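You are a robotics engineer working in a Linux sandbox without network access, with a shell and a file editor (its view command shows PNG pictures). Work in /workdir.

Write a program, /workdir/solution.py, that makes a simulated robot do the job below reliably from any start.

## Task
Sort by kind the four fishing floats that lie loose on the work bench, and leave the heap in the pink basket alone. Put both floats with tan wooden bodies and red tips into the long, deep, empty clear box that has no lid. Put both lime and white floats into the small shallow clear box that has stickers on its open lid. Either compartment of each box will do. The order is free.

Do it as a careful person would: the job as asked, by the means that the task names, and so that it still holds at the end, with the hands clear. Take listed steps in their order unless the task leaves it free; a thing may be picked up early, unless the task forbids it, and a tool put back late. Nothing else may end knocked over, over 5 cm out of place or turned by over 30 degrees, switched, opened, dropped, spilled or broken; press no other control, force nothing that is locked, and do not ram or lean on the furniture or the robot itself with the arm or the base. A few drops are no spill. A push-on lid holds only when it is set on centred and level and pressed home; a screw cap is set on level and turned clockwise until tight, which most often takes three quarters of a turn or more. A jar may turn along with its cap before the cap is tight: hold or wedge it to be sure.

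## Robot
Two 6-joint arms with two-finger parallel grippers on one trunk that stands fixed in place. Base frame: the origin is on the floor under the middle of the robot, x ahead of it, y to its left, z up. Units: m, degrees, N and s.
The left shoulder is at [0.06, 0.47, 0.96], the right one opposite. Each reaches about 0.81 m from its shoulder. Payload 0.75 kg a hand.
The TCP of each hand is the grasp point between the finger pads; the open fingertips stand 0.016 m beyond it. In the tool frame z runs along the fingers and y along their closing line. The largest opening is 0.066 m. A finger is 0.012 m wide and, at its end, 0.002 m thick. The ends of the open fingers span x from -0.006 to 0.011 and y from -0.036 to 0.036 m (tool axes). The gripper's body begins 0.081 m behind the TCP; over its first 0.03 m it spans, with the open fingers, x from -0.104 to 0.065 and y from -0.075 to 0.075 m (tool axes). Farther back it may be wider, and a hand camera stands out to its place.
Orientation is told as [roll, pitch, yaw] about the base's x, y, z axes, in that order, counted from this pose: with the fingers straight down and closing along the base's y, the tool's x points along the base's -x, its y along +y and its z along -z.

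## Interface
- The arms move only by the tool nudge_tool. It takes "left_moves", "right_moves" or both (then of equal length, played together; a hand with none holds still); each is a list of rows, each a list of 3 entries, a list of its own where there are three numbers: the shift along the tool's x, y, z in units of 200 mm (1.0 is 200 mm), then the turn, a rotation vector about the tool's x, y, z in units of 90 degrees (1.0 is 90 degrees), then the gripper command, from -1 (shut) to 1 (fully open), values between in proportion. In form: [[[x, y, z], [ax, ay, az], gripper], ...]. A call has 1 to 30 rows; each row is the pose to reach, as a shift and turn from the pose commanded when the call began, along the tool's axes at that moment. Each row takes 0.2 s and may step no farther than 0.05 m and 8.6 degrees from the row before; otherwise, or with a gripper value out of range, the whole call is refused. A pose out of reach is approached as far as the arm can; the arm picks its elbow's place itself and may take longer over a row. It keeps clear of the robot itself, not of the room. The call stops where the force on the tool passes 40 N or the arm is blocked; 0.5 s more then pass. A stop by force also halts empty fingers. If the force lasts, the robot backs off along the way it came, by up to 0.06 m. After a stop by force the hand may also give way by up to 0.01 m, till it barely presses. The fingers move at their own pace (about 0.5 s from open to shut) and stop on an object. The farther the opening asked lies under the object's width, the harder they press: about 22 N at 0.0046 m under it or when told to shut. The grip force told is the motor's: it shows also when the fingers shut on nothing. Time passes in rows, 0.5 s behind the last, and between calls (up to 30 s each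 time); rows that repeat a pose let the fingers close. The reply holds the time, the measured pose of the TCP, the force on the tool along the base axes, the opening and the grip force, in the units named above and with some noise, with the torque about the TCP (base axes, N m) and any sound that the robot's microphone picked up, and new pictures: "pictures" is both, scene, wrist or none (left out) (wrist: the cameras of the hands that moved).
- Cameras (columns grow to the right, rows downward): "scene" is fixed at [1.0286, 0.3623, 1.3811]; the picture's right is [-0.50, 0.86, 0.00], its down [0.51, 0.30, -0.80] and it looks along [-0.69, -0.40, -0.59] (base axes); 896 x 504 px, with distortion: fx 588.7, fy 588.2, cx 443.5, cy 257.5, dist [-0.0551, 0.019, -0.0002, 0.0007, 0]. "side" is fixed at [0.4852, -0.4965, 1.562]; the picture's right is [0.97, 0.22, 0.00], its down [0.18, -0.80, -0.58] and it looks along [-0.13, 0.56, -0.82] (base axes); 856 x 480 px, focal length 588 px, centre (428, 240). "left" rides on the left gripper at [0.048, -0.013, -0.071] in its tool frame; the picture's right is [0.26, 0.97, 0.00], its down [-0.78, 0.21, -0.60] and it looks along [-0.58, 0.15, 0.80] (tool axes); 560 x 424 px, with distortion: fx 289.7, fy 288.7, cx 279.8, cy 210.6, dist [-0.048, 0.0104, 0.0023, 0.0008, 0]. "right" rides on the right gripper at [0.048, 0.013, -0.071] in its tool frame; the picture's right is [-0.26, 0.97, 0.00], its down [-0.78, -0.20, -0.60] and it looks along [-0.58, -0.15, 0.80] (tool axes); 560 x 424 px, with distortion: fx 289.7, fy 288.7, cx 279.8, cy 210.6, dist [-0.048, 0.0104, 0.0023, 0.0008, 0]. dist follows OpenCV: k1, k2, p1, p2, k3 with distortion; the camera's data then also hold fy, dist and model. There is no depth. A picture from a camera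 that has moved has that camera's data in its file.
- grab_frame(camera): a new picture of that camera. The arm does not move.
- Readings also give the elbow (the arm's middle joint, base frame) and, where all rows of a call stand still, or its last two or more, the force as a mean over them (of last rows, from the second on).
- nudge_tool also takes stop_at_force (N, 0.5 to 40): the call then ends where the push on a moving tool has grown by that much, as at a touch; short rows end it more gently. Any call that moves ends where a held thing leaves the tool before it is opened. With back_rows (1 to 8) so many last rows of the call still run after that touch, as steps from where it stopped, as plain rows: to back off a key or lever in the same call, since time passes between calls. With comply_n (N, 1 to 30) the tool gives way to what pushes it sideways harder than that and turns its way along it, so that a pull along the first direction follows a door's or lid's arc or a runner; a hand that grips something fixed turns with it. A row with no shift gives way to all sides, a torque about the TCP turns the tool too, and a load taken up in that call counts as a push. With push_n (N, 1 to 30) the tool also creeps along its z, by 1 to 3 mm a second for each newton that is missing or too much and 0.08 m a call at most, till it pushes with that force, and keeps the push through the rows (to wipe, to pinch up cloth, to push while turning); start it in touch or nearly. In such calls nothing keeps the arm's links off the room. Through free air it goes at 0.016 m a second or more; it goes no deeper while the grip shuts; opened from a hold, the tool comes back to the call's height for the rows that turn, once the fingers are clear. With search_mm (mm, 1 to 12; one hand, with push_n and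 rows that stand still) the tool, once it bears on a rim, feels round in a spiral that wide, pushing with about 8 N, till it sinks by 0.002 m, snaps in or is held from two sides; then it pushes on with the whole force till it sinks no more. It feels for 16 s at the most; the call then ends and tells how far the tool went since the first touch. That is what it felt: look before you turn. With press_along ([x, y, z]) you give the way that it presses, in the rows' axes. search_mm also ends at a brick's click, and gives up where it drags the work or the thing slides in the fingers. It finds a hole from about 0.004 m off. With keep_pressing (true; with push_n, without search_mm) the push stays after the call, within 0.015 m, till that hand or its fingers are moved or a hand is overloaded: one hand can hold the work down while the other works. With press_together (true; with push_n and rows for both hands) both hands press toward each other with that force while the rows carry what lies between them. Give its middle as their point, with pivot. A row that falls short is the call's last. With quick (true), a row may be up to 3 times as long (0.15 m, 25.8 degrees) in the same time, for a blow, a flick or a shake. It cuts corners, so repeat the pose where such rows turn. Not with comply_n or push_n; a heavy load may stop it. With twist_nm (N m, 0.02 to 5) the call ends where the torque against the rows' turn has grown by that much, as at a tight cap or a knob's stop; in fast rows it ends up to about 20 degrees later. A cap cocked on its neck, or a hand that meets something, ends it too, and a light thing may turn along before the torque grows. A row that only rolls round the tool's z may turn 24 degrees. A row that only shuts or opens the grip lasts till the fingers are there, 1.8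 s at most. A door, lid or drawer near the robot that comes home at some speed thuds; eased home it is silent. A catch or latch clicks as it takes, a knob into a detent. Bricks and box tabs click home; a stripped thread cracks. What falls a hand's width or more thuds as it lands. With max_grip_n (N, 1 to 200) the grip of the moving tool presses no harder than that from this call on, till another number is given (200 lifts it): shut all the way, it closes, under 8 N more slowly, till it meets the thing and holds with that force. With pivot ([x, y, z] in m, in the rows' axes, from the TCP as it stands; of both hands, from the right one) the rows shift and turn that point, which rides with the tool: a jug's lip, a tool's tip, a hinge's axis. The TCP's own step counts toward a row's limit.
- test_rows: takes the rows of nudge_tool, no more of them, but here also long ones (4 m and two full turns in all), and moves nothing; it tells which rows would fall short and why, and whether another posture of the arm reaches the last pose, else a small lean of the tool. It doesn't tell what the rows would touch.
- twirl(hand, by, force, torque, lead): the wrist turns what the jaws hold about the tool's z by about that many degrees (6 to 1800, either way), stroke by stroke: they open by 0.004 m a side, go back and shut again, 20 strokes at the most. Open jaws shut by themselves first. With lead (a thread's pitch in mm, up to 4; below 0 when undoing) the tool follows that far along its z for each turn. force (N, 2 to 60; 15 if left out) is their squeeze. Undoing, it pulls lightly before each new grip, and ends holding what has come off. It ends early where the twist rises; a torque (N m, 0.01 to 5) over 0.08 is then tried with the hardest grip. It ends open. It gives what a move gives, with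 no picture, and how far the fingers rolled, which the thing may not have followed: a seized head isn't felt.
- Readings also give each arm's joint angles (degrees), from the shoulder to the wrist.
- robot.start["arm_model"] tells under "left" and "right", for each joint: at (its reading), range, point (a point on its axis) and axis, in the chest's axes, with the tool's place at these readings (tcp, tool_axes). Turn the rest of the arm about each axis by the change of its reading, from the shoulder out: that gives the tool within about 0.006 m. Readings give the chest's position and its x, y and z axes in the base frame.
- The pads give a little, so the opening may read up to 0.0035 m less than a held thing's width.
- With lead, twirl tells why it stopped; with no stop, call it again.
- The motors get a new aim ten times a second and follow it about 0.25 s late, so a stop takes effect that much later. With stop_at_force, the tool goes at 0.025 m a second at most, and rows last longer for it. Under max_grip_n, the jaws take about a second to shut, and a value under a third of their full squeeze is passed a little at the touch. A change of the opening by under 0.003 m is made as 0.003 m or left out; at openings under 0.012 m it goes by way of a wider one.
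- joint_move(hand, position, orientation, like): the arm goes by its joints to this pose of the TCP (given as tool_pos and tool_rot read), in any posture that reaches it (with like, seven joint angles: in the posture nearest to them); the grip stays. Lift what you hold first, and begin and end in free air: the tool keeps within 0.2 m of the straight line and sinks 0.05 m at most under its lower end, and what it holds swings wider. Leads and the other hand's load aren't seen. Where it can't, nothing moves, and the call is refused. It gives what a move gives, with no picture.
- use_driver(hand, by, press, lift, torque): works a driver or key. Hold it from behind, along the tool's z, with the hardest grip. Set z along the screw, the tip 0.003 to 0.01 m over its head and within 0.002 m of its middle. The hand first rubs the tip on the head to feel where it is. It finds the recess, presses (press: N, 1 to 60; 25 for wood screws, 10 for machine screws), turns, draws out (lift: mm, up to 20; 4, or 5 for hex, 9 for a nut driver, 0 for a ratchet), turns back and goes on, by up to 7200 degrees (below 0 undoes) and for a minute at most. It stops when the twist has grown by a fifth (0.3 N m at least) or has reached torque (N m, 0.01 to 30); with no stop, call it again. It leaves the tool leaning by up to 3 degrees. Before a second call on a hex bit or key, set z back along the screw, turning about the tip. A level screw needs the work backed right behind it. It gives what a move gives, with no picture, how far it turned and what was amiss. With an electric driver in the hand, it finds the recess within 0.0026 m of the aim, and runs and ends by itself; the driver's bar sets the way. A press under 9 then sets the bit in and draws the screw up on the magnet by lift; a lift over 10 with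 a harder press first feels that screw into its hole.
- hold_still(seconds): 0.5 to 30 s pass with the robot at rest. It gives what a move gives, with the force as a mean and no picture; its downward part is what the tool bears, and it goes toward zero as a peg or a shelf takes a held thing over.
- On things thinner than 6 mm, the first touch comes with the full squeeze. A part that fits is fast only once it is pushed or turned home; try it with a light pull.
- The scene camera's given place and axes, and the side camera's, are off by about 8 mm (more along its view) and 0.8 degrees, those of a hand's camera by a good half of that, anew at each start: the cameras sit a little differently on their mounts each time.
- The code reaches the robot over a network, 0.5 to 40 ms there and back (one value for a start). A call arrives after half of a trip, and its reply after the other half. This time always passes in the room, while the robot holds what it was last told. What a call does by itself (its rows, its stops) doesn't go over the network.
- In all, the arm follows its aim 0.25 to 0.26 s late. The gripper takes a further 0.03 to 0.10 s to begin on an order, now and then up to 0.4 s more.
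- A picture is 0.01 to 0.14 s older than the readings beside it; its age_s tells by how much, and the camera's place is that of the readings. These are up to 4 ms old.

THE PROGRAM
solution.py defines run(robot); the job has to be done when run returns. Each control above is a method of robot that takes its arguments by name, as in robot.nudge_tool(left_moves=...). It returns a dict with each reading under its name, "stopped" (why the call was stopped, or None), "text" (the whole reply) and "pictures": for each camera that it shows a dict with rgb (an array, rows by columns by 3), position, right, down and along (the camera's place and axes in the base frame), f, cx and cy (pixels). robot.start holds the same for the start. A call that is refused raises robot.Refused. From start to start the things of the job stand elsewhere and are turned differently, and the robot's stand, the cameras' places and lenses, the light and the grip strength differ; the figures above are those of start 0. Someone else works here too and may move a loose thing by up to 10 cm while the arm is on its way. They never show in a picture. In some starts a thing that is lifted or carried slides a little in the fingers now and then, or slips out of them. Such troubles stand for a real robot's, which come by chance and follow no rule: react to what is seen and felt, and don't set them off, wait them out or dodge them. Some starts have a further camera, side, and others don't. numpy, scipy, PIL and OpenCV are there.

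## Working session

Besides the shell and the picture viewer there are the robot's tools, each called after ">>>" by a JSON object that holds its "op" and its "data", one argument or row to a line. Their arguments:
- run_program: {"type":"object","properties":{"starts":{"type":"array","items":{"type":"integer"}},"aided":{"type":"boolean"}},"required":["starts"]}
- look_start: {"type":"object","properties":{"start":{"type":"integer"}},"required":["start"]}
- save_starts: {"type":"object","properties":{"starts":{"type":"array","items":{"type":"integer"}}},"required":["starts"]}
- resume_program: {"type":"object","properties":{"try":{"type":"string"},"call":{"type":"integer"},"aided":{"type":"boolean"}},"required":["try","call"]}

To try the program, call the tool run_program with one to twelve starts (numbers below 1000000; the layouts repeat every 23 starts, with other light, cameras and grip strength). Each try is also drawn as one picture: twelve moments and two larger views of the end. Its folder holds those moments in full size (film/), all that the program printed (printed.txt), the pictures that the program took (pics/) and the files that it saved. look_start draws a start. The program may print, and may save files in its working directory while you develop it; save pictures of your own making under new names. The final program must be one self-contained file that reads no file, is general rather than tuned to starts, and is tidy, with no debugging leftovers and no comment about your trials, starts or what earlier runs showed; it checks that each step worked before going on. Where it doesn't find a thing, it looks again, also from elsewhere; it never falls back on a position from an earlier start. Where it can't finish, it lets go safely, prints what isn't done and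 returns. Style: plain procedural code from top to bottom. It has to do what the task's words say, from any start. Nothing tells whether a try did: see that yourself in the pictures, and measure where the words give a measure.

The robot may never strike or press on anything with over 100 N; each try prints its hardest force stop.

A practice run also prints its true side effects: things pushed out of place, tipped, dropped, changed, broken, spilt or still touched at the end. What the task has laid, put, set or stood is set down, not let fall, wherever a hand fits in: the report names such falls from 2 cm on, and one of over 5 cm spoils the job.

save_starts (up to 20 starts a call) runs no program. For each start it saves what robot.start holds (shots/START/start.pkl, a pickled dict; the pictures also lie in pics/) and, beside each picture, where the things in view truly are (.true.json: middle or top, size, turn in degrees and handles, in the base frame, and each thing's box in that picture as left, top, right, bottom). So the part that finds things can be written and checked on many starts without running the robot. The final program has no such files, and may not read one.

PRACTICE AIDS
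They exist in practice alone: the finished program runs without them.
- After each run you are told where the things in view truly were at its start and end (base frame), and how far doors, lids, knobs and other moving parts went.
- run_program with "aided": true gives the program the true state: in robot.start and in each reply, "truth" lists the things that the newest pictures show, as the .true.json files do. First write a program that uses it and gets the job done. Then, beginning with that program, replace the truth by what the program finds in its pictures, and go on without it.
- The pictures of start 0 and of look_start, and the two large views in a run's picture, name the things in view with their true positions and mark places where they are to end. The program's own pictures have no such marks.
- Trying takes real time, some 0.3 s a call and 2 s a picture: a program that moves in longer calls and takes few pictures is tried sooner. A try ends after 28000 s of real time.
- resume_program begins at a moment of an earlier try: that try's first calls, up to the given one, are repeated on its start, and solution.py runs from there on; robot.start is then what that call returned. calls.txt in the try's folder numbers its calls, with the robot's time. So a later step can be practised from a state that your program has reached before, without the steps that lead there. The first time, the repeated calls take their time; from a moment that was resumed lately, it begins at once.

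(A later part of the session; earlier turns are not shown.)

```bash
cd /workdir && cat src/p5.py src/debug.py; cat ed.py tr.sh ev.py t27.py t28.py rp.py hv.py
```

```text
# ------------------------------------------------------------------ looking

def take_shot(robot, world, name):
    return make_shot(world, name, robot.grab_frame(camera=name)["pictures"][name])


def digest(world, shot):
    """Bring the boxes and the calibration up to date from a shot, and note in it which boxes it bears out."""
    if shot["name"] in HANDS:
        mask_fingers(world, shot)
    for box in world["found"]:
        world["cov"][world["slot"][box], world["slot"][box]] += (0.006 * BOX_SPREAD) ** 2
    shot["boxes"] = [box for box in sorted(world["found"]) if observe_box(world, shot, box)]
    forget(world, "play", 0)
    return shot


def go_to_view(robot, world, hand, point, spin=0.0, ahead=0.11, distance=0.2):
    """Bring a hand's camera to where it sees a point on the bench past the fingers."""
    point = np.r_[point[:2], BENCH]
    axes = tool_axes(heading(point - shoulder(world, hand)) + spin)
    view = lean_to_reach(world, hand, (point - axes @ [-ahead, 0, distance], axes), point, EASY_REACH)
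    park(robot, world, other_hand(hand))
    travel(robot, world, hand, raised(world, hand, view, TRAVEL_HEIGHT))


def shots_from_all_round(robot, world, hands):
    """Pictures by the hands of one part of the bench after another, each from two sides."""
    for spin in (0, 50 * DEG):
        for hand in hands:
            for point in LOOKOUTS[hand]:
                go_to_view(robot, world, hand, point, spin if hand == "right" else -spin)
                yield take_shot(robot, world, hand)


def fixed_shots(robot, world):
    for hand in HANDS:
        park(robot, world, hand)
    return [take_shot(robot, world, name) for name in world["fixed"]]


def nearest_hand(world, point):
    return min(HANDS, key=lambda hand: np.linalg.norm(point - shoulder(world, hand)))


def find_boxes(robot, world, shots):
    """Find the boxes that aren't known, in these shots or else with the hands' cameras."""
    def adopt(box, shots, least):
        traces = [(search_box(world, shot, box, WORK_AREA), shot) for shot in shots]
        trace, shot = max(traces, key=lambda pair: pair[0]["score"], default=({"score": 0}, None))
        if trace["score"] > least and is_whole_box(trace):
            absorb_box(world, shot, box, trace)
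            forget(world, "play", 0)

    for box in sorted(set(BOXES) - world["found"]):
        adopt(box, shots, 0.62)
    views = shots_from_all_round(robot, world, HANDS)
    while len(world["found"]) < len(BOXES):
        shot = next(views, None)
        if shot is None:
            raise Setback("a box can't be found")
        mask_fingers(world, shot)
        for box in sorted(set(BOXES) - world["found"]):
            adopt(box, [shot], 0.7)


def calibrate(robot, world, hand):
    """Find out how an arm and its camera truly stand, from three views of the box nearest to it."""
    box = min(BOXES, key=lambda name: np.linalg.norm(box_pose(world, name)[0] - shoulder(world, hand)))
    shots = []
    for spin, ahead, distance in ((0, 0.14, 0.23), (-50 * DEG, 0.10, 0.2), (50 * DEG, 0.10, 0.17)):
        go_to_view(robot, world, hand, box_pose(world, box)[0], spin, ahead, distance)
        shots.append(take_shot(robot, world, hand))
    if not calibrate_mount(world, shots):
        print("the", hand, "camera doesn't show its fingers clearly")
    if sum(box in digest(world, shot)["boxes"] for shot in shots) < 2:
        world["found"].remove(box)
        forget(world, hand, 0)
        raise Setback(f"the {hand} hand doesn't see the {box} box where it was expected")
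    world["calibrated"].add(hand)


def is_home(world, one):
    return box_holding(world, one["centre"]) == FLOATS[one["kind"]]["box"]


def remoteness(world, one):
    """How far a float lies from the arm that serves its box."""
    hand = nearest_hand(world, box_pose(world, FLOATS[one["kind"]]["box"])[0])
    return np.linalg.norm(one["centre"] - shoulder(world, hand))


def note_floats(world, shot, area):
    """The floats that a shot shows in an area; they replace earlier sightings at the same places."""
    seen = see_floats(world, shot, area)
    world["floats"] = seen + [old for old in world["floats"]
                              if all(np.linalg.norm(old["centre"] - new["centre"]) > 0.018 for new in seen)]
    return seen


def count_in_box(robot, world, kind, wanted):
    """How many floats of a kind lie in their box; while they are too few, it looks from up to three sides."""
    box, most = FLOATS[kind]["box"], 0
    hand = nearest_hand(world, box_pose(world, box)[0])
    for spin in (0, 60 * DEG, -60 * DEG):
        go_to_view(robot, world, hand, box_pose(world, box)[0], spin, 0.09, 0.2)
        shot = digest(world, take_shot(robot, world, hand))
        seen = note_floats(world, shot, around(box_pose(world, box)[0], 0.2))
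        if box in shot["boxes"]:
            most = max(most, sum(one["kind"] == kind and is_home(world, one) for one in seen))
        if most >= wanted:
            break
    world["sorted"][kind] = most
    return most


def find_strays(robot, world):
    """The floats that aren't in their boxes yet, the easiest first; none only when all are counted there."""
    shots = fixed_shots(robot, world)
    find_boxes(robot, world, shots)
    for hand in HANDS:
        if hand not in world["calibrated"]:
            calibrate(robot, world, hand)
    seen = distinct([one for shot in shots for one in see_floats(world, digest(world, shot), WORK_AREA)], 0.016)
    seen = [one for one in seen if all(np.linalg.norm(one["centre"] - at) > 0.015 for at in world["phantoms"])]
    world["floats"] = distinct(seen + [one for one in world["floats"] if is_home(world, one)], 0.016)
    if all(is_home(world, one) for one in world["floats"]):
        if min(count_in_box(robot, world, kind, FLOATS_OF_A_KIND) for kind in FLOATS) >= FLOATS_OF_A_KIND:
            return []
    views = shots_from_all_round(robot, world, HANDS)
    while all(is_home(world, one) for one in world["floats"]):
        shot = next(views, None)
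        if shot is None:
            raise Setback("a float can't be found")
        note_floats(world, digest(world, shot), WORK_AREA)
    return sorted((one for one in world["floats"] if not is_home(world, one)), key=lambda one: remoteness(world, one))


# ------------------------------------------------------------------ moving one float

def look_for(robot, world, hand, target, radius):
    """A float as the hand's camera sees it now, within a radius of where it was; None if it is gone."""
    world["floats"] = [one for one in world["floats"] if one is not target]
    seen = note_floats(world, digest(world, take_shot(robot, world, hand)), around(target["centre"], radius + 0.03))
    seen = [one for one in seen if one["kind"] == target["kind"] and not is_home(world, one)]
    found = min(seen, key=lambda one: np.linalg.norm(one["centre"] - target["centre"]), default=None)
    if found is None or np.linalg.norm(found["centre"] - target["centre"]) > radius:
        return None
    world["floats"] = [one for one in world["floats"] if one is not found]
    return found


def has_moved(one, earlier):
    return np.linalg.norm(one["centre"] - earlier["centre"]) > 0.012 or abs(wrap(one["yaw"] - earlier["yaw"])) > 15 * DEG


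def close_in(robot, world, target):
    """Bring the open fingers to just over a float, looking on the way; gives the grasp and the release."""
    world["floats"] = [one for one in world["floats"] if one is not target]
    for _ in range(4):
        grasp, release = plan_transfer(world, target)
        if grasp["cost"] + release["cost"] > 2 * TOO_AWKWARD:
            raise Setback(f"no hand fits at the {target['kind']} float or at its box")
        hand, axes, planned = grasp["hand"], grasp["pose"][1], target
        view = lean_to_reach(world, hand, (target["centre"] - axes @ [-0.04, 0, 0.14], axes), target["centre"], EASY_REACH)
        park(robot, world, other_hand(hand))
        travel(robot, world, hand, raised(world, hand, view, TRAVEL_HEIGHT))
        target = look_for(robot, world, hand, planned, 0.13)
        if target is None:
            world["phantoms"].append(planned["centre"])
            raise Setback(f"the {planned['kind']} float isn't where it was")
        if has_moved(target, planned):
            continue
        grasp = plan_grasp(world, hand, target, grasp["flip"], grasp["choice"])
        world["arm"][hand]["opening"] = grasp["opening"]
        travel(robot, world, hand, above(grasp["pose"], 0.038))
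        target = look_for(robot, world, hand, target, 0.02)
        if target is None or has_moved(target, planned):
            raise Setback(f"the {planned['kind']} float has moved")
        grasp = plan_grasp(world, hand, target, grasp["flip"], grasp["choice"])
        if grasp["cost"] < TOO_AWKWARD:
            return dict(grasp, origin=target["centre"]), release
    raise Setback(f"the {target['kind']} float keeps moving")


def pinch(robot, world, grasp):
    """Set the fingertips lightly on the bench beside the float, shut them and lift it."""
    hand, pose = grasp["hand"], grasp["pose"]
    arm = world["arm"][hand]
    arm["opening"] = grasp["opening"]
    follow(robot, world, hand, [above(pose, 0.024), above(pose, 0.015)])
    if lower(robot, world, hand, above(pose, -0.008)) > 0.008 + 0.0065:
        raise Setback("the fingers have landed on something")
    set_fingers(robot, world, hand, 0)
    if not 0.007 < world["reading"][hand + "_width"] < 0.016:
        set_fingers(robot, world, hand, grasp["opening"])
        raise Setback("the fingers have missed the float")
    arm["held"] = grasp["held"]
    world["picked at"].append(grasp["origin"])
    follow(robot, world, hand, [above(pose, 0.03)])
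    check_hold(robot, world, hand)


def check_hold(robot, world, hand):
    """Make sure that the float is still in the fingers and see how it lies there; gives the shot."""
    arm = world["arm"][hand]
    if not is_holding(world, hand):
        raise Setback("the float has slipped out")
    shot = take_shot(robot, world, hand)
    arm["held"] = see_held_float(world, shot, arm["held"]) or arm["held"]
    return shot


def confirm_box(robot, world, hand, box):
    """Make sure where a box stands, when the camera of the hand that holds a float over it can't tell."""
    for name in world["fixed"]:
        if box in digest(world, take_shot(robot, world, name))["boxes"]:
            return
    for spin in (0, 50 * DEG):
        go_to_view(robot, world, hand, box_pose(world, box)[0], spin, ahead=0.0, distance=0.16)
        if box in digest(world, check_hold(robot, world, hand))["boxes"]:
            return
    raise Setback(f"the {box} box isn't where it was")


def set_down(robot, world, hand, release):
    """Carry the held float to its box or spot, check the place from close by, lower it and let go."""
    arm, box = world["arm"][hand], release["box"]
    release = plan_release(world, hand, arm["held"], box, release["spot"], release["choice"])
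    for _ in range(3):
        height = carry_height(world, hand, release["pose"], arm["held"])
        travel(robot, world, hand, raised(world, hand, release["pose"], height), height)
        if box not in digest(world, check_hold(robot, world, hand))["boxes"] + [None]:
            confirm_box(robot, world, hand, box)
        planned, release = release, plan_release(world, hand, arm["held"], box, release["spot"], release["choice"])
        if release["cost"] > planned["cost"] + 3:
            release = min(release, plan_release(world, hand, arm["held"], box, release["spot"]), key=lambda p: p["cost"])
        if release["cost"] > 2 * TOO_AWKWARD:
            raise Setback("the hand doesn't fit where the float is to go")
        if np.linalg.norm((release["pose"][0] - true_pose(world, hand)[0])[:2]) < 0.015:
            break
    height = max(height, carry_height(world, hand, release["pose"], arm["held"]))
    top = raised(world, hand, release["pose"], height)
    travel(robot, world, hand, above(top, -0.008), height)
    if lower(robot, world, hand, release["pose"]) + release["fall"] > 0.024:
        raise Setback("the hand is held up on the way down")
    if not is_holding(world, hand):
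        raise Setback("the float has slipped out")
    set_fingers(robot, world, hand, LETTING_GO)
    arm["held"] = None
    withdraw(robot, world, hand)


def withdraw(robot, world, hand):
    """Lift a hand straight up out of the things, and open it if it is empty."""
    here = true_pose(world, hand)
    if here[0][2] < TRAVEL_HEIGHT - 0.005:
        follow(robot, world, hand, [raised(world, hand, here, TRAVEL_HEIGHT)])
    if not is_holding(world, hand) and world["arm"][hand]["opening"] < FULL_OPENING:
        world["arm"][hand]["held"] = None
        set_fingers(robot, world, hand, FULL_OPENING)


def move_float(robot, world, target):
    """Bring a float to its box, or to where the other hand can take it on, and see that it has arrived."""
    kind = target["kind"]
    grasp, release = close_in(robot, world, target)
    hand, box = grasp["hand"], release["box"]
    pinch(robot, world, grasp)
    try:
        set_down(robot, world, hand, release)
    except Setback as setback:
        if not is_holding(world, hand):
            raise
        print("trying again:", setback)
        withdraw(robot, world, hand)
        if box:
            confirm_box(robot, world, hand, box)
        set_down(robot, world, hand, release)
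    if box:
        wanted = min(world["sorted"][kind] + 1, FLOATS_OF_A_KIND)
        if count_in_box(robot, world, kind, wanted) < wanted:
            raise Setback(f"the {kind} float isn't to be seen in the {box} box")
    else:
        go_to_view(robot, world, hand, release["spot"])
        seen = note_floats(world, digest(world, take_shot(robot, world, hand)), around(release["spot"], 0.06))
        if not any(one["kind"] == kind for one in seen):
            raise Setback(f"the {kind} float isn't where it was laid down")
    print(f"a {kind} float is set down", f"in the {box} box" if box else "for the other hand")


def free_hands(robot, world):
    """After a setback: lay a float that is still held back where it came from, and lift the hands clear."""
    for hand in HANDS:
        held = world["arm"][hand]["held"]
        if held and is_holding(world, hand):
            origin = world["picked at"][-1]
            set_down(robot, world, hand, plan_release(world, hand, held, box_holding(world, origin), origin))
        withdraw(robot, world, hand)


# ------------------------------------------------------------------ the job

def run(robot):
    world = new_world(robot.start)
    take_over(robot, world)
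    setbacks, done = [], False
    for _ in range(ROUNDS):
        try:
            free_hands(robot, world)
            strays = find_strays(robot, world)
            done = not strays
            if done:
                break
            move_float(robot, world, strays[len(setbacks) % len(strays)])
        except (Setback, robot.Refused) as setback:
            print("setback:", setback)
            setbacks.append(str(setback))
            if setbacks[-PATIENCE:] == [str(setback)] * PATIENCE:
                break
    for _ in range(3):
        try:
            free_hands(robot, world)
            for hand in HANDS:
                park(robot, world, hand)
            break
        except (Setback, robot.Refused) as setback:
            print("setback:", setback)
    if done:
        print("done: both wooden floats lie in the deep box and both lime floats in the shallow box")
        return
    for kind, count in world["sorted"].items():
        if count < FLOATS_OF_A_KIND:
            print(f"not done: {FLOATS_OF_A_KIND - count} of the {kind} floats not seen in the {FLOATS[kind]['box']} box")


# ================================================================== DEBUG ONLY
import pickle as _pk, time as _tm, traceback as _tb
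_HIDE = "@HIDE@".split(",")
_LOG, _TXT = [], []
_G = {}
def _say(*a):
    _TXT.append("[%3d %5.1f] " % (_G.get("n", 0), _G.get("t", 0)) + " ".join(str(x) for x in a))
_print = print
def print(*a):
    _say("PRINT", *a); _print("[%d]" % _G.get("n", 0), *a)
def _slim(r):
    d = {k: v for k, v in r.items() if k not in ("pictures",)}
    d["pictures"] = {k: dict(p, rgb=cv2.imencode(".jpg", p["rgb"], [1, 97, cv2.IMWRITE_JPEG_SAMPLING_FACTOR, cv2.IMWRITE_JPEG_SAMPLING_FACTOR_444])[1]) for k, p in (r.get("pictures") or {}).items()}
    return d
class _Robot:
    def __init__(s, r):
        s.r = r; s.Refused = r.Refused
        s.start = dict(r.start, pictures={k: v for k, v in r.start["pictures"].items() if k not in _HIDE})
        _LOG.append(("start", None, _slim(r.start), None)); s.truth(r.start)
    def truth(s, r):
        for t in r.get("truth") or []:
            if "float" in t["name"] or t["name"].endswith("box"):
                key = (t["name"], tuple(t["centre"]))
                if key not in _G.setdefault("tr", set()):
                    _G["tr"].add(key); _say("   TRUTH", t["name"], t["centre"], t["yaw"], t["tilt"])
    def __getattr__(s, name):
        def call(**kw):
            try:
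                r = getattr(s.r, name)(**kw)
            except s.r.Refused as e:
                _say("REFUSED", name, e); raise
            _G["n"] = _G.get("n", 0) + 1; _G["t"] = r.get("t", _G.get("t", 0))
            w = _G.get("w")
            _LOG.append((name, kw, _slim(r), w and dict(x=w["x"].copy(), cov=w["cov"].astype(np.float64) if name == "grab_frame" else None, found=set(w["found"]), calibrated=set(w["calibrated"]), held={h: a["held"] for h, a in w["arm"].items()})))
            if r.get("stopped"): _say("STOPPED", r["stopped"])
            for line in r["text"].split("\n"):
                if "sound" in line or "heard" in line: _say("SOUND", line)
            s.truth(r)
            return r
        return call
def _mm(v): return np.round(np.asarray(v) * 1000, 1)
def _wrap(name, show):
    f = globals()[name]
    def g(*a, **k):
        t0 = _tm.process_time()
        r = f(*a, **k)
        s = show(r, *a, **k)
        if s is not None: _say(name, s, "(%.1fs)" % (_tm.process_time() - t0))
        return r
    globals()[name] = g
def _nw(r, *a): _G["w"] = r
_wrap("new_world", _nw)
def _fl(f): return f and "%s %s %.0f L%.2f S%.1f" % (f["kind"], _mm(f["centre"]), f["yaw"] / DEG, f["likeness"], f["strength"])
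def _drive(r, robot, w, h, aims):
    e = true_pose(w, h)[0] - pose_at(w, h, aims[-1])[0]
    return "%s n%d at %s err %s dq %s F %s w %.4f" % (h, len(aims), _mm(true_pose(w, h)[0]).round(), _mm(e), np.round((read_joints(w, h) - aims[-1]) / DEG, 1), w["reading"][h + "_contact_force"], w["reading"][h + "_width"])
_wrap("drive", _drive)
_wrap("set_fingers", lambda r, robot, w, h, o: "%s %.3f -> %.4f %.1fN z %.1f" % (h, o, w["reading"][h + "_width"], w["reading"][h + "_grasp_force"], true_pose(w, h)[0][2] * 1000))
_wrap("lower", lambda r, *a: "short %.1f" % (r * 1000))
_wrap("see_floats", lambda r, w, s, a: s["name"] + " " + " | ".join(_fl(f) for f in r))
_wrap("see_held_float", lambda r, w, s, h: "%s -> %s" % ((_mm(h["centre"]), h["axis"].round(2)), r and (_mm(r["centre"]), r["axis"].round(2), round(r["likeness"], 2))))
_wrap("match_known_box", lambda r, w, s, b: "%s %s %d/%d x%d %.2f" % (s["name"], b, r["count"], r["expected"], r["crossed"], r["score"]))
_wrap("search_box", lambda r, w, s, b, a: "%s %s %d/%d %.2f %s" % (s["name"], b, r["count"], r["expected"], r["score"], np.round(r.get("pose", np.zeros(3)) / [.001, .001, DEG])))
def _ab(r, w, s, b, t):
    return "%s%s %s play %s" % (b, " NEW" if "pose" in t else "", np.round(w["x"][w["slot"][b]] / [.001, .001, DEG], 1), np.round(w["x"][w["slot"]["play"]] / np.r_[[.001] * 3, [DEG] * 3], 1))
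_wrap("absorb_box", _ab)
def _arm(w, h): return np.round(w["x"][w["slot"][h]] / np.r_[[DEG] * 6, [.001] * 6, [DEG] * 3], 1)
_wrap("calibrate", lambda r, robot, w, h: "%s %s" % (h, _arm(w, h)))
_wrap("calibrate_mount", lambda r, w, s: "%s %s" % (r, _arm(w, s[0]["name"])[9:]))
def _gs(g): return "%s g %.1f %s" % (g["hand"], g["cost"], np.round(g["choice"] / [DEG, DEG, DEG, .001]))
def _rs(r): return "r %.1f %s %s fall %.0f" % (r["cost"], r["box"] or r["spot"].round(3), np.round(r["choice"] / [DEG, DEG, DEG, .001, .001, .001]), r["fall"] * 1000)
_wrap("plan_transfer", lambda r, *a: _gs(r[0]) + " " + _rs(r[1]))
_wrap("plan_grasp", lambda r, w, h, t, f, near=None: None if near is None else _gs(r))
_wrap("plan_release", lambda r, w, h, held, b, spot=None, near=None: None if near is None else _rs(r))
_wrap("carry_height", lambda r, *a: "%.3f" % r)
_run = run
def run(robot):
    np.set_printoptions(suppress=True, linewidth=200)
    try:
        _run(_Robot(robot))
    except BaseException:
        _say(_tb.format_exc()); _print(_tb.format_exc()[-700:])
    finally:
        w = _G.get("w")
        if w:
            for h in w["arm"]: _say(h, _arm(w, h))
        _say("cpu %.0f" % _tm.process_time())
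        open("trace.txt", "w").write("\n".join(_TXT) + "\n")
        _pk.dump(_LOG, open("log.pkl", "wb"))
def sub(f,a,b):
    f='/workdir/src/'+f+'.py'; s=open(f).read(); assert s.count(a)==1,(f,s.count(a),a); open(f,'w').write(s.replace(a,b))
def cut(f,a,b,new):
    f='/workdir/src/'+f+'.py'; s=open(f).read(); i=s.index(a); j=s.index(b,i); open(f,'w').write(s[:i]+new+s[j:])
#!/bin/bash
# tr.sh RUNDIR [from to]
grep -v "match_known\|absorb_box\|search_box" /workdir/runs/$1*/trace.txt | sed 's/ dq \[[^]]*\]//; s/ ([0-9.]*s)$//; s/  */ /g' | awk -F'[][ ]+' -v a=${2:-0} -v b=${3:-9999} '($2>=a && $2<=b) || $2==""' | cut -c1-170
# events per run: things moved while not held, falls at release, slides in the fingers
import sys,glob,pickle,numpy as np
from scipy.optimize import linear_sum_assignment as lsa
for d in sorted(sum([glob.glob('/workdir/runs/'+a+'*') for a in sys.argv[1:]],[])):
    L=pickle.load(open(d+'/log.pkl','rb')); known={}; out=[]; falls=[]; lastheld=None; prevw={}
    for n,(name,kw,r,s) in enumerate(L):
        T=[t for t in r.get('truth') or [] if 'float' in t['name'] or t['name'].endswith('sorting box')]
        for nm in set(t['name'] for t in T):
            new=np.array([t['centre'] for t in T if t['name']==nm]); old=known.setdefault(nm,[])
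            if not old: known[nm]=list(new); continue
            C=np.linalg.norm(new[:,None]-np.array(old)[None],axis=2); i,j=lsa(np.sqrt(C))
            for a in range(len(new)):
                if a not in i: old.append(new[a])
            for a,b in zip(i,j):
                if 'float' in nm and len(old)<2 and C[a,b]>0.03 and new[a][2]<0.775 and old[b][2]<0.775: old.append(new[a]); continue
                if 'box' in nm and C[a,b]>0.0015: out.append('%d %s %.0fmm'%(n,nm[:4],C[a,b]*1e3))
                if 'float' in nm and C[a,b]>0.012 and new[a][2]<0.772 and old[b][2]<0.772: out.append('%d %s moved %.0fmm'%(n,nm[:6],C[a,b]*1e3))
                if 'float' in nm and new[a][2]<old[b][2]-0.002 and name=='nudge_tool' and ('max_grip_n' in kw or r.get('stopped')): falls.append('%d:%.0f'%(n,(old[b][2]-new[a][2])*1e3))
                old[b]=new[a]
        if r.get('stopped'): out.append('%d STOP %s'%(n,r['stopped'][:70]))
    print(d.split('/')[-1],'falls',' '.join(falls),'|','; '.join(out))
import sys,time,numpy as np
import rp,sol as S,sol_old as O
from sol import DEG
def fl(f): return '%s(%d,%d) %.0f L%.2f S%.1f'%(f['kind'][0],*(f['centre'][:2]*1000),f['yaw']/DEG%360,f['likeness'],f['strength'])
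for n in map(int,sys.argv[2:]):
    w,shot,im=rp.at(sys.argv[1],n)
    t=time.time(); a=S.see_floats(w,shot,S.WORK_AREA); t=time.time()-t
    print(n,shot['name'],'%.1fs'%t,' | '.join(map(fl,a)))
import sys,time,glob,os,pickle,numpy as np
import rp,lg,sol as S,sol_old as O
from sol import DEG
from scipy.optimize import linear_sum_assignment as lsa
lg.log=lambda run: pickle.load(open(f'/workdir/runs/{run}/log.pkl','rb'))
def fl(f): return '%s(%d,%d) %.0f L%.2f S%.1f'%(f['kind'][0],*(f['centre'][:2]*1000),f['yaw']/DEG%360,f['likeness'],f['strength'])
tot={}
for run in sys.argv[1:]:
    L=rp.log(run)
    for n,(name,kw,r,s) in enumerate(L[:215]):
        if name!='grab_frame' or len(s['calibrated'])<2 or any(s['held'].values()): continue
        w,shot,im=rp.at(run,n)
        T=[t for t in r.get('truth') or [] if 'float' in t['name']]
        for M in (O,S):
            a=M.see_floats(w,shot,S.WORK_AREA)
            C=np.array([[np.hypot(*(f['centre'][:2]-t['centre'][:2]))+(('lime' in t['name'])!=(f['kind']=='lime')) for t in T] for f in a]).reshape(len(a),len(T))
            i,j=lsa(np.minimum(C,.03)); ok=C[i,j]<0.028
            k=tot.setdefault((M.__name__,shot['name'] in S.HANDS),[0,0,0,0]); k[0]+=len(T); k[1]+=int(ok.sum()); k[2]+=len(a)-int(ok.sum())
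            flips=[fl(a[p]) for p,q in zip(i[ok],j[ok]) if np.cos(a[p]['yaw']-T[q]['yaw']*DEG)<0.8]; k[3]+=len(flips)
            if M is S and shot['name'] in S.HANDS:
                cam=S.camera_of(w,shot)
                for q,t in enumerate(T):
                    px=S.project(cam,np.array(t['centre'])+np.outer([-.015,0,.015],S.level(np.array(t['yaw']*DEG))))
                    if q not in j[ok] and np.linalg.norm(cam['position']-t['centre'])<0.28 and S.sample(shot['clear'],px).min()>.99: print(run,n,'MISS',t['name'],t['centre'],flush=True)
            if M is S:
                bad=[fl(f) for q,f in enumerate(a) if q not in i[ok]]
                if bad: print(run,n,shot['name'],'FALSE',bad,[np.round(np.array(t['centre'][:2])*1000).astype(int).tolist() for t in T],flush=True)
print(tot)
import sys,cv2,numpy as np,functools
from lg import sheet
import lg
import sol as S
from sol import DEG
np.set_printoptions(suppress=True,linewidth=220,precision=2)
@functools.lru_cache(3)
def log(run): return lg.log(run)
def at(run,n,name=None):
    L=log(run); w=S.new_world(L[0][2])
    for k in range(n+1):
        if 'left_tool_pos' in L[k][2]: w['reading']=L[k][2]
    s=L[n][3]
    if s and len(s['x'])==len(w['x']):
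        w['x']=s['x'].copy(); w['found']=set(s['found']); w['calibrated']=set(s['calibrated'])
        if s['cov'] is not None: w['cov']=s['cov'].copy()
    w['held']=s and s['held']
    ps=L[n][2]['pictures']; name=name or list(ps)[0]
    p=dict(ps[name],rgb=cv2.imdecode(ps[name]['rgb'],1))
    shot=S.make_shot(w,name,p)
    if name in S.HANDS: S.mask_fingers(w,shot)
    return w,shot,p['rgb'][...,::-1].copy()
def truth(run,n):
    T={}
    L=log(run)
    return L[n][2].get('truth') or []
def dots(im,px,col,z=1,r=2):
    for p in px:
        if np.isfinite(p).all() and abs(p).max()<5000: cv2.circle(im,tuple(np.rint((p+.5)*z-.5).astype(int).tolist()),r,col,-1)
def draw_trace(im,tr,box,z=1):
    dots(im,S.project(tr['camera'],S.rim_outline(box)[0]),(0,0,255),z)
    if tr['count']: dots(im,tr['pixels'],(0,200,0),z)
if __name__=='__main__':
    ims=[]
    for n in map(int,sys.argv[3:]):
        w,shot,im=at(sys.argv[1],n); box=sys.argv[2]
        tr=S.match_known_box(w,shot,box); z=1.5
        im=cv2.resize(im,None,fx=z,fy=z)
        dots(im,S.project(S.box_camera(w,shot,box),S.rim_outline(box)[0]),(255,0,0),z,1)
        draw_trace(im,tr,box,z); cv2.putText(im,f"{n} {tr['count']}/{tr['expected']}",(5,20),0,.6,(0,0,0),2); ims.append(im[:420])
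    sheet(ims,2,'v.jpg')
import sys,cv2,numpy as np,pickle,glob
from lg import sheet
ims=[]
for a in sys.argv[1:]:
    if 'start' in a: L=pickle.load(open(sorted(glob.glob(f'/workdir/runs/{a}*/log.pkl'),key=len)[0],'rb')); run=a; continue
    for k,p in L[int(a)][2]['pictures'].items():
        im=cv2.imdecode(p['rgb'],1)[...,::-1].copy(); cv2.putText(im,f'{run[4:]} {a} {k}',(5,20),0,.6,(0,255,255),2); ims.append(im)
sheet(ims,min(3,len(ims)),'v.jpg')
```

```bash
cd /workdir && sed -n 1,262p src/p2.py
```

```text
# ------------------------------------------------------------------ cameras

def project(camera, points):
    local = (points - camera["position"]) @ camera["axes"]
    depth = np.maximum(local[..., 2], 1e-3)
    x, y = np.clip(local[..., 0] / depth, -1.6, 1.6), np.clip(local[..., 1] / depth, -1.6, 1.6)
    k1, k2, p1, p2, k3 = camera["dist"]
    r2 = x * x + y * y
    radial = 1 + r2 * (k1 + r2 * (k2 + r2 * k3))
    bent = np.stack([x * radial + 2 * p1 * x * y + p2 * (r2 + 2 * x * x),
                     y * radial + p1 * (r2 + 2 * y * y) + 2 * p2 * x * y], -1)
    return bent * camera["focal"] + camera["centre"]


def sample(image, pixels, outside=0.0):
    """The image's values at any array of pixel positions."""
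    flat = pixels.reshape(-1, 2).astype(np.float32)
    padded = np.vstack([flat, np.zeros((-len(flat) % 1024, 2), np.float32)]).reshape(-1, 1024, 2)
    values = cv2.remap(image, padded, None, cv2.INTER_LINEAR, borderValue=(outside,) * 4)
    return values.reshape((-1,) + image.shape[2:])[:len(flat)].reshape(pixels.shape[:-1] + image.shape[2:])


def displaced(camera, change):
    """A camera shifted by change[:3] and turned about itself by change[3:]."""
    return dict(camera, position=camera["position"] + change[:3], axes=turn_by(change[3:]) @ camera["axes"])


def seen_from(camera, origin, axes):
    """A camera expressed in another frame."""
    return dict(camera, position=(camera["position"] - origin) @ axes, axes=axes.T @ camera["axes"])


def make_shot(world, name, picture):
    """A picture with its camera as told: in the base frame if fixed, in the tool frame if on a hand."""
    rgb = picture["rgb"].astype(np.float32)
    told = Rotation.from_matrix(np.array([picture["right"], picture["down"], picture["along"]]).T)
    camera = {
        "position": np.array(picture["position"], float),
        "axes": told.as_matrix(),
        "focal": np.array([picture["f"], picture.get("fy", picture["f"])]),
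        "centre": np.array([picture["cx"], picture["cy"]]),
        "dist": np.array(picture.get("dist", np.zeros(5)), float),
    }
    shot = {
        "name": name,
        "camera": camera,
        "grey": cv2.GaussianBlur(rgb.mean(2), (0, 0), 0.6),
        "chroma": np.dstack([rgb[..., 1] - rgb[..., 2], rgb[..., 0] - rgb[..., 1]]),
        "clear": np.ones(rgb.shape[:2], np.float32),
    }
    if name in HANDS:
        shot["camera"] = seen_from(camera, *read_pose(world["reading"], name))
        shot["joints"] = read_joints(world, name)
        shot["opening"] = world["reading"][name + "_width"]
    return shot


def mounted_camera(world, shot, x):
    """A shot's camera, corrected for how it sits on its mount."""
    return displaced(shot["camera"], x[world["slot"][shot["name"]][-6:]])


def camera_of(world, shot, x=None):
    """A shot's camera in the base frame, with all corrections."""
    x = world["x"] if x is None else x
    camera = mounted_camera(world, shot, x)
    if shot["name"] in HANDS:
        tcp, axes = pose_at(world, shot["name"], shot["joints"], x)
        camera = dict(camera, position=tcp + axes @ camera["position"], axes=axes @ camera["axes"])
    return displaced(camera, x[world["slot"]["play"]])


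def mask_fingers(world, shot):
    """Mark what the hand's own fingers hide in its picture."""
    camera = mounted_camera(world, shot, world["x"])
    for section in (np.linspace(0.016, -0.02, 5), np.linspace(-0.02, -0.037, 4), np.linspace(-0.037, -0.08, 12)):
        for finger in finger_points(shot["opening"], section):
            local = (finger - camera["position"]) @ camera["axes"]
            local = local[local[:, 2] > 0.004]
            pixels = local[:, :2] / local[:, 2:] * camera["focal"] + camera["centre"]
            cv2.fillConvexPoly(shot["clear"], cv2.convexHull(pixels.astype(np.int32)), 0)


def plan_view(camera, area, height, cell):
    """A level grid over an area, and the pixels that show it."""
    xs, ys = np.arange(area[0], area[1], cell), np.arange(area[2], area[3], cell)
    grid = np.stack(np.broadcast_arrays(xs[None, :], ys[:, None], height), -1)
    return grid, project(camera, grid)


def around(point, radius):
    return point[0] - radius, point[0] + radius, point[1] - radius, point[1] + radius


# ------------------------------------------------------------------ fitting outlines to pictures

def cut_up(lines, length, widths=0.0):
    """An outline: lines cut into short pieces, as their middles, their spans from end to end and their widths."""
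    pieces = []
    for (a, b), width in zip(np.array(lines, float), np.broadcast_to(widths, len(lines))):
        count = max(1, round(np.linalg.norm(b - a) / length))
        pieces += [(a + (b - a) * (k + 0.5) / count, (b - a) / count, width) for k in range(count)]
    return [np.array(part) for part in zip(*pieces)]


def rim_outline(box):
    """The top edges of a box's walls, divider and lid; at the hinge two of them run together."""
    x, y = BOXES[box]["half"] - WALL / 2
    z, divider, lid, corner = BOXES[box]["height"], BOXES[box]["divider"], BOXES[box]["lid"], 0.005
    sides = [-y, y + WALL, lid[1] - WALL / 2] if lid else [-y, y]
    lines = [((corner - x, side, z), (x - corner, side, z)) for side in sides]
    lines += [((end, y0 + corner, z), (end, y1 - corner, z)) for y0, y1 in zip(sides, sides[1:]) for end in (-x, x)]
    lines += [((divider, corner - y, z - 0.001), (divider, y - corner, z - 0.001))]
    return cut_up(lines, 0.011, [2 * WALL if lid and k == 1 else WALL for k in range(len(lines))])


def finger_outline(opening):
    """The fingers' edges in their hand's picture, running so that the finger is always on one side."""
    lines = []
    for side in (-1, 1):
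        corners = ((FINGER_OUTLINE + [0, opening / 2, 0]) * [1, side, 1])[::side]
        lines += [(a + 0.07 * (b - a), b - 0.07 * (b - a)) for a, b in zip(corners, corners[1:])]
    return cut_up(lines, 0.004)


def ridge_strength(middle, one_side, other_side):
    """How clearly, from 0 to 1, a line stands out bright from both its sides."""
    least = np.log((middle + 25) / (np.maximum(one_side, other_side) + 25))
    most = np.log((middle + 25) / (np.minimum(one_side, other_side) + 25))
    edge = np.tanh(np.maximum(most + 2 * np.minimum(least, 0), 0) / 0.15) * (least > -0.02)
    return np.nan_to_num(0.75 * np.tanh(np.maximum(least, 0) / 0.07) + 0.25 * edge) * (middle > 70)


def cross_cuts(shot, camera, outline, reach):
    """Across each piece of an outline, how much the picture looks like a rim or, without width, a finger's edge.

    Gives the pieces' pixels, their normals, the step in pixels between samples, and the strengths.
    """
    middles, spans, widths = outline
    pixels = project(camera, middles)
    along = project(camera, middles + spans / 2) - project(camera, middles - spans / 2)
    normals = unit(along[:, ::-1] * [-1, 1])
    distance = np.linalg.norm(middles - camera["position"], axis=1)
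    step = np.maximum(0.5, 0.275 * widths * camera["focal"][0] / distance) if widths.any() else widths + 0.6
    half = int(min(200, np.max(reach / step))) + 10
    across = (np.arange(-half, half + 1) * step[:, None])[:, :, None, None] * normals[:, None, None]
    spots = pixels[:, None, None] + across + np.linspace(-0.4, 0.4, 5)[:, None] * along[:, None, None]
    grey = sample(shot["grey"], spots, np.nan).mean(2)
    before, after = grey[:, :-8], grey[:, 8:]
    if widths.any():
        strength = ridge_strength(grey[:, 4:-4], before, after)
    else:
        rise = np.maximum(grey[:, 2:-6] - grey[:, 6:-2], 0) / np.maximum(np.maximum(before, after), 40)
        strength = np.nan_to_num(np.tanh(rise / 0.35) * np.clip((110 - np.minimum(before, after)) / 30, 0, 1))
    return pixels, normals, step, strength


def align_outline(world, shot, camera, outline, cov):
    """The camera, within covariance cov of the given one, in which an outline fits the picture best."""
    rng, information = world["rng"], np.linalg.inv(cov)
    change, left_over = np.zeros(6), cov
    height, width = shot["grey"].shape
    for blurs in ((9, 6, 4, 3, 2, 1.2, 0.6), (3, 2, 1.2, 0.6), (2, 1.2, 0.6)):
        now = displaced(camera, change)
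        pixels = project(now, outline[0])
        near = (pixels > -30).all(1) & (pixels < [width + 30, height + 30]).all(1)
        if near.sum() < 6:
            break
        pieces = [part[near] for part in outline]
        middles, normals = pieces[0], cross_cuts(shot, now, pieces, 0)[1]
        jacobian = slopes(lambda d: (project(displaced(now, d), middles) * normals).sum(1), np.zeros(6), range(6))[1]
        reach = 3 * np.sqrt(((jacobian @ left_over) * jacobian).sum(1))
        _, _, step, strength = cross_cuts(shot, now, pieces, reach)
        jacobian /= step[:, None]
        stiffness, half = jacobian.T @ jacobian / len(middles), strength.shape[1] // 2
        tries = rng.multivariate_normal(np.zeros(6), left_over, 8000, method="cholesky")
        for blur in np.repeat(blurs, 2):
            soft = gaussian_filter1d(maximum_filter1d(strength, 2 * int(blur) + 1, axis=1), max(0.7, 0.7 * blur), axis=1)
            soft[:, [0, -1]] = 0
            index = np.clip(np.rint(tries @ jacobian.T).astype(int) + half, 0, 2 * half)
            total = tries + change
            score = soft[np.arange(len(middles)), index].sum(1) - ((total @ information) * total).sum(1) / 2
            best = tries[np.argsort(-score)[:70]]
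            jitter = np.linalg.inv(4 * information + stiffness * 4 / blur ** 2)
            tries = np.vstack([best, np.repeat(best, 20, 0) + rng.multivariate_normal(np.zeros(6), jitter, 1400, method="cholesky")])
        change = change + best[0]
        left_over = np.linalg.inv(2 * information + stiffness / 4)
    return displaced(camera, change)


def trace_outline(shot, camera, outline):
    """The places where the picture bears out an aligned outline, and how much of it should show."""
    in_view = sample(shot["clear"], project(camera, outline[0])) > 0.99
    trace = {"expected": int(in_view.sum()), "count": 0, "score": 0.0, "crossed": 0}
    if not in_view.any():
        return trace
    middles, spans, widths = (part[in_view] for part in outline)
    pixels, normals, step, strength = cross_cuts(shot, camera, (middles, spans, widths), 0)
    strength = strength[:, 2:-2]
    peak = strength.max(1)
    weight = np.maximum(strength - peak[:, None] / 2, 0)
    offset = weight @ np.arange(-4, 5) / (weight.sum(1) + 1e-9)
    good = (peak > 0.3) & (np.abs(offset) < 3)
    lengthwise = np.abs(unit(spans)[:, 0]) > 0.7
    trace.update(count=int(good.sum()), score=float(peak[good].sum()),
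                 crossed=int(min((good & lengthwise).sum(), (good & ~lengthwise).sum())),
                 middles=middles[good], normals=normals[good], noise=2 * step[good],
                 pixels=(pixels + normals * (offset * step)[:, None])[good])
    return trace


def trace_misfit(trace, camera):
    return ((project(camera, trace["middles"]) - trace["pixels"]) * trace["normals"]).sum(1) / trace["noise"]


def calibrate_mount(world, shots):
    """Find how a hand's camera sits from the open fingers, which stand out in the mean of its pictures."""
    hand = shots[0]["name"]
    shot = dict(shots[0], grey=np.mean([s["grey"] for s in shots], 0))
    outline = finger_outline(shot["opening"])
    camera = align_outline(world, shot, shot["camera"], outline, np.diag(MOUNT_SPREAD ** 2))
    trace = trace_outline(shot, camera, outline)
    if trace["count"] < 0.7 * len(outline[0]):
        return False
    absorb(world, lambda x: trace_misfit(trace, mounted_camera(world, shot, x)), [hand])
    return True


# ------------------------------------------------------------------ finding the boxes

def box_camera(world, shot, box, x=None):
    return seen_from(camera_of(world, shot, x), *box_pose(world, box, x))


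def camera_in(camera, pose):
    """A camera in the frame of a box that stands at pose (x, y, yaw)."""
    return seen_from(camera, np.r_[pose[:2], BENCH], turn_by(UP * pose[2]))


def sticker_strength(shot, camera):
    """How clearly, from 0 to 3, the stickers show on the lid; the camera is in the box's frame."""
    ring = level(np.arange(8) * np.pi / 4 + 0.4) * [0.022, 0.014, 0]
    inner = sample(shot["grey"], project(camera, STICKERS[:, None] + 0.22 * ring), np.nan).mean(1)
    outer = np.median(sample(shot["grey"], project(camera, STICKERS[:, None] + ring), np.nan), 1)
    return float(np.nan_to_num(np.tanh(np.maximum(np.log((inner + 25) / (outer + 25)), 0) / 0.1)).sum())


def haze_strength(shot, camera, box):
    """How much paler, from -1 to 1, a box's silhouette is inside than outside."""
    (x, y), height, lid = (BOXES[box][key] for key in ("half", "height", "lid"))
    corners = [(a, b, c) for a in (-x, x) for b in (-y, y) for c in (0, height)]
    corners += [(a, lid[1], height) for a in (-x, x)] if lid else []
    hull = cv2.convexHull(project(camera, np.array(corners)).astype(np.float32))[:, 0]
    millimetre = camera["focal"][0] / np.linalg.norm(camera["position"]) / 1000
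    middles, spans, _ = cut_up(list(zip(hull, np.roll(hull, -1, 0))), 10 * millimetre)
    steps = np.array([4, 6, 8])[:, None, None] * millimetre * unit(spans[:, ::-1] * [1, -1])
    inner, outer = (sample(shot["grey"], middles + side * steps, np.nan).mean(0) for side in (-1, 1))
    paler = np.tanh(np.log((inner + 25) / (outer + 25)) / 0.12) * sample(shot["clear"], middles)
    return float(np.nan_to_num(paler).mean())
```

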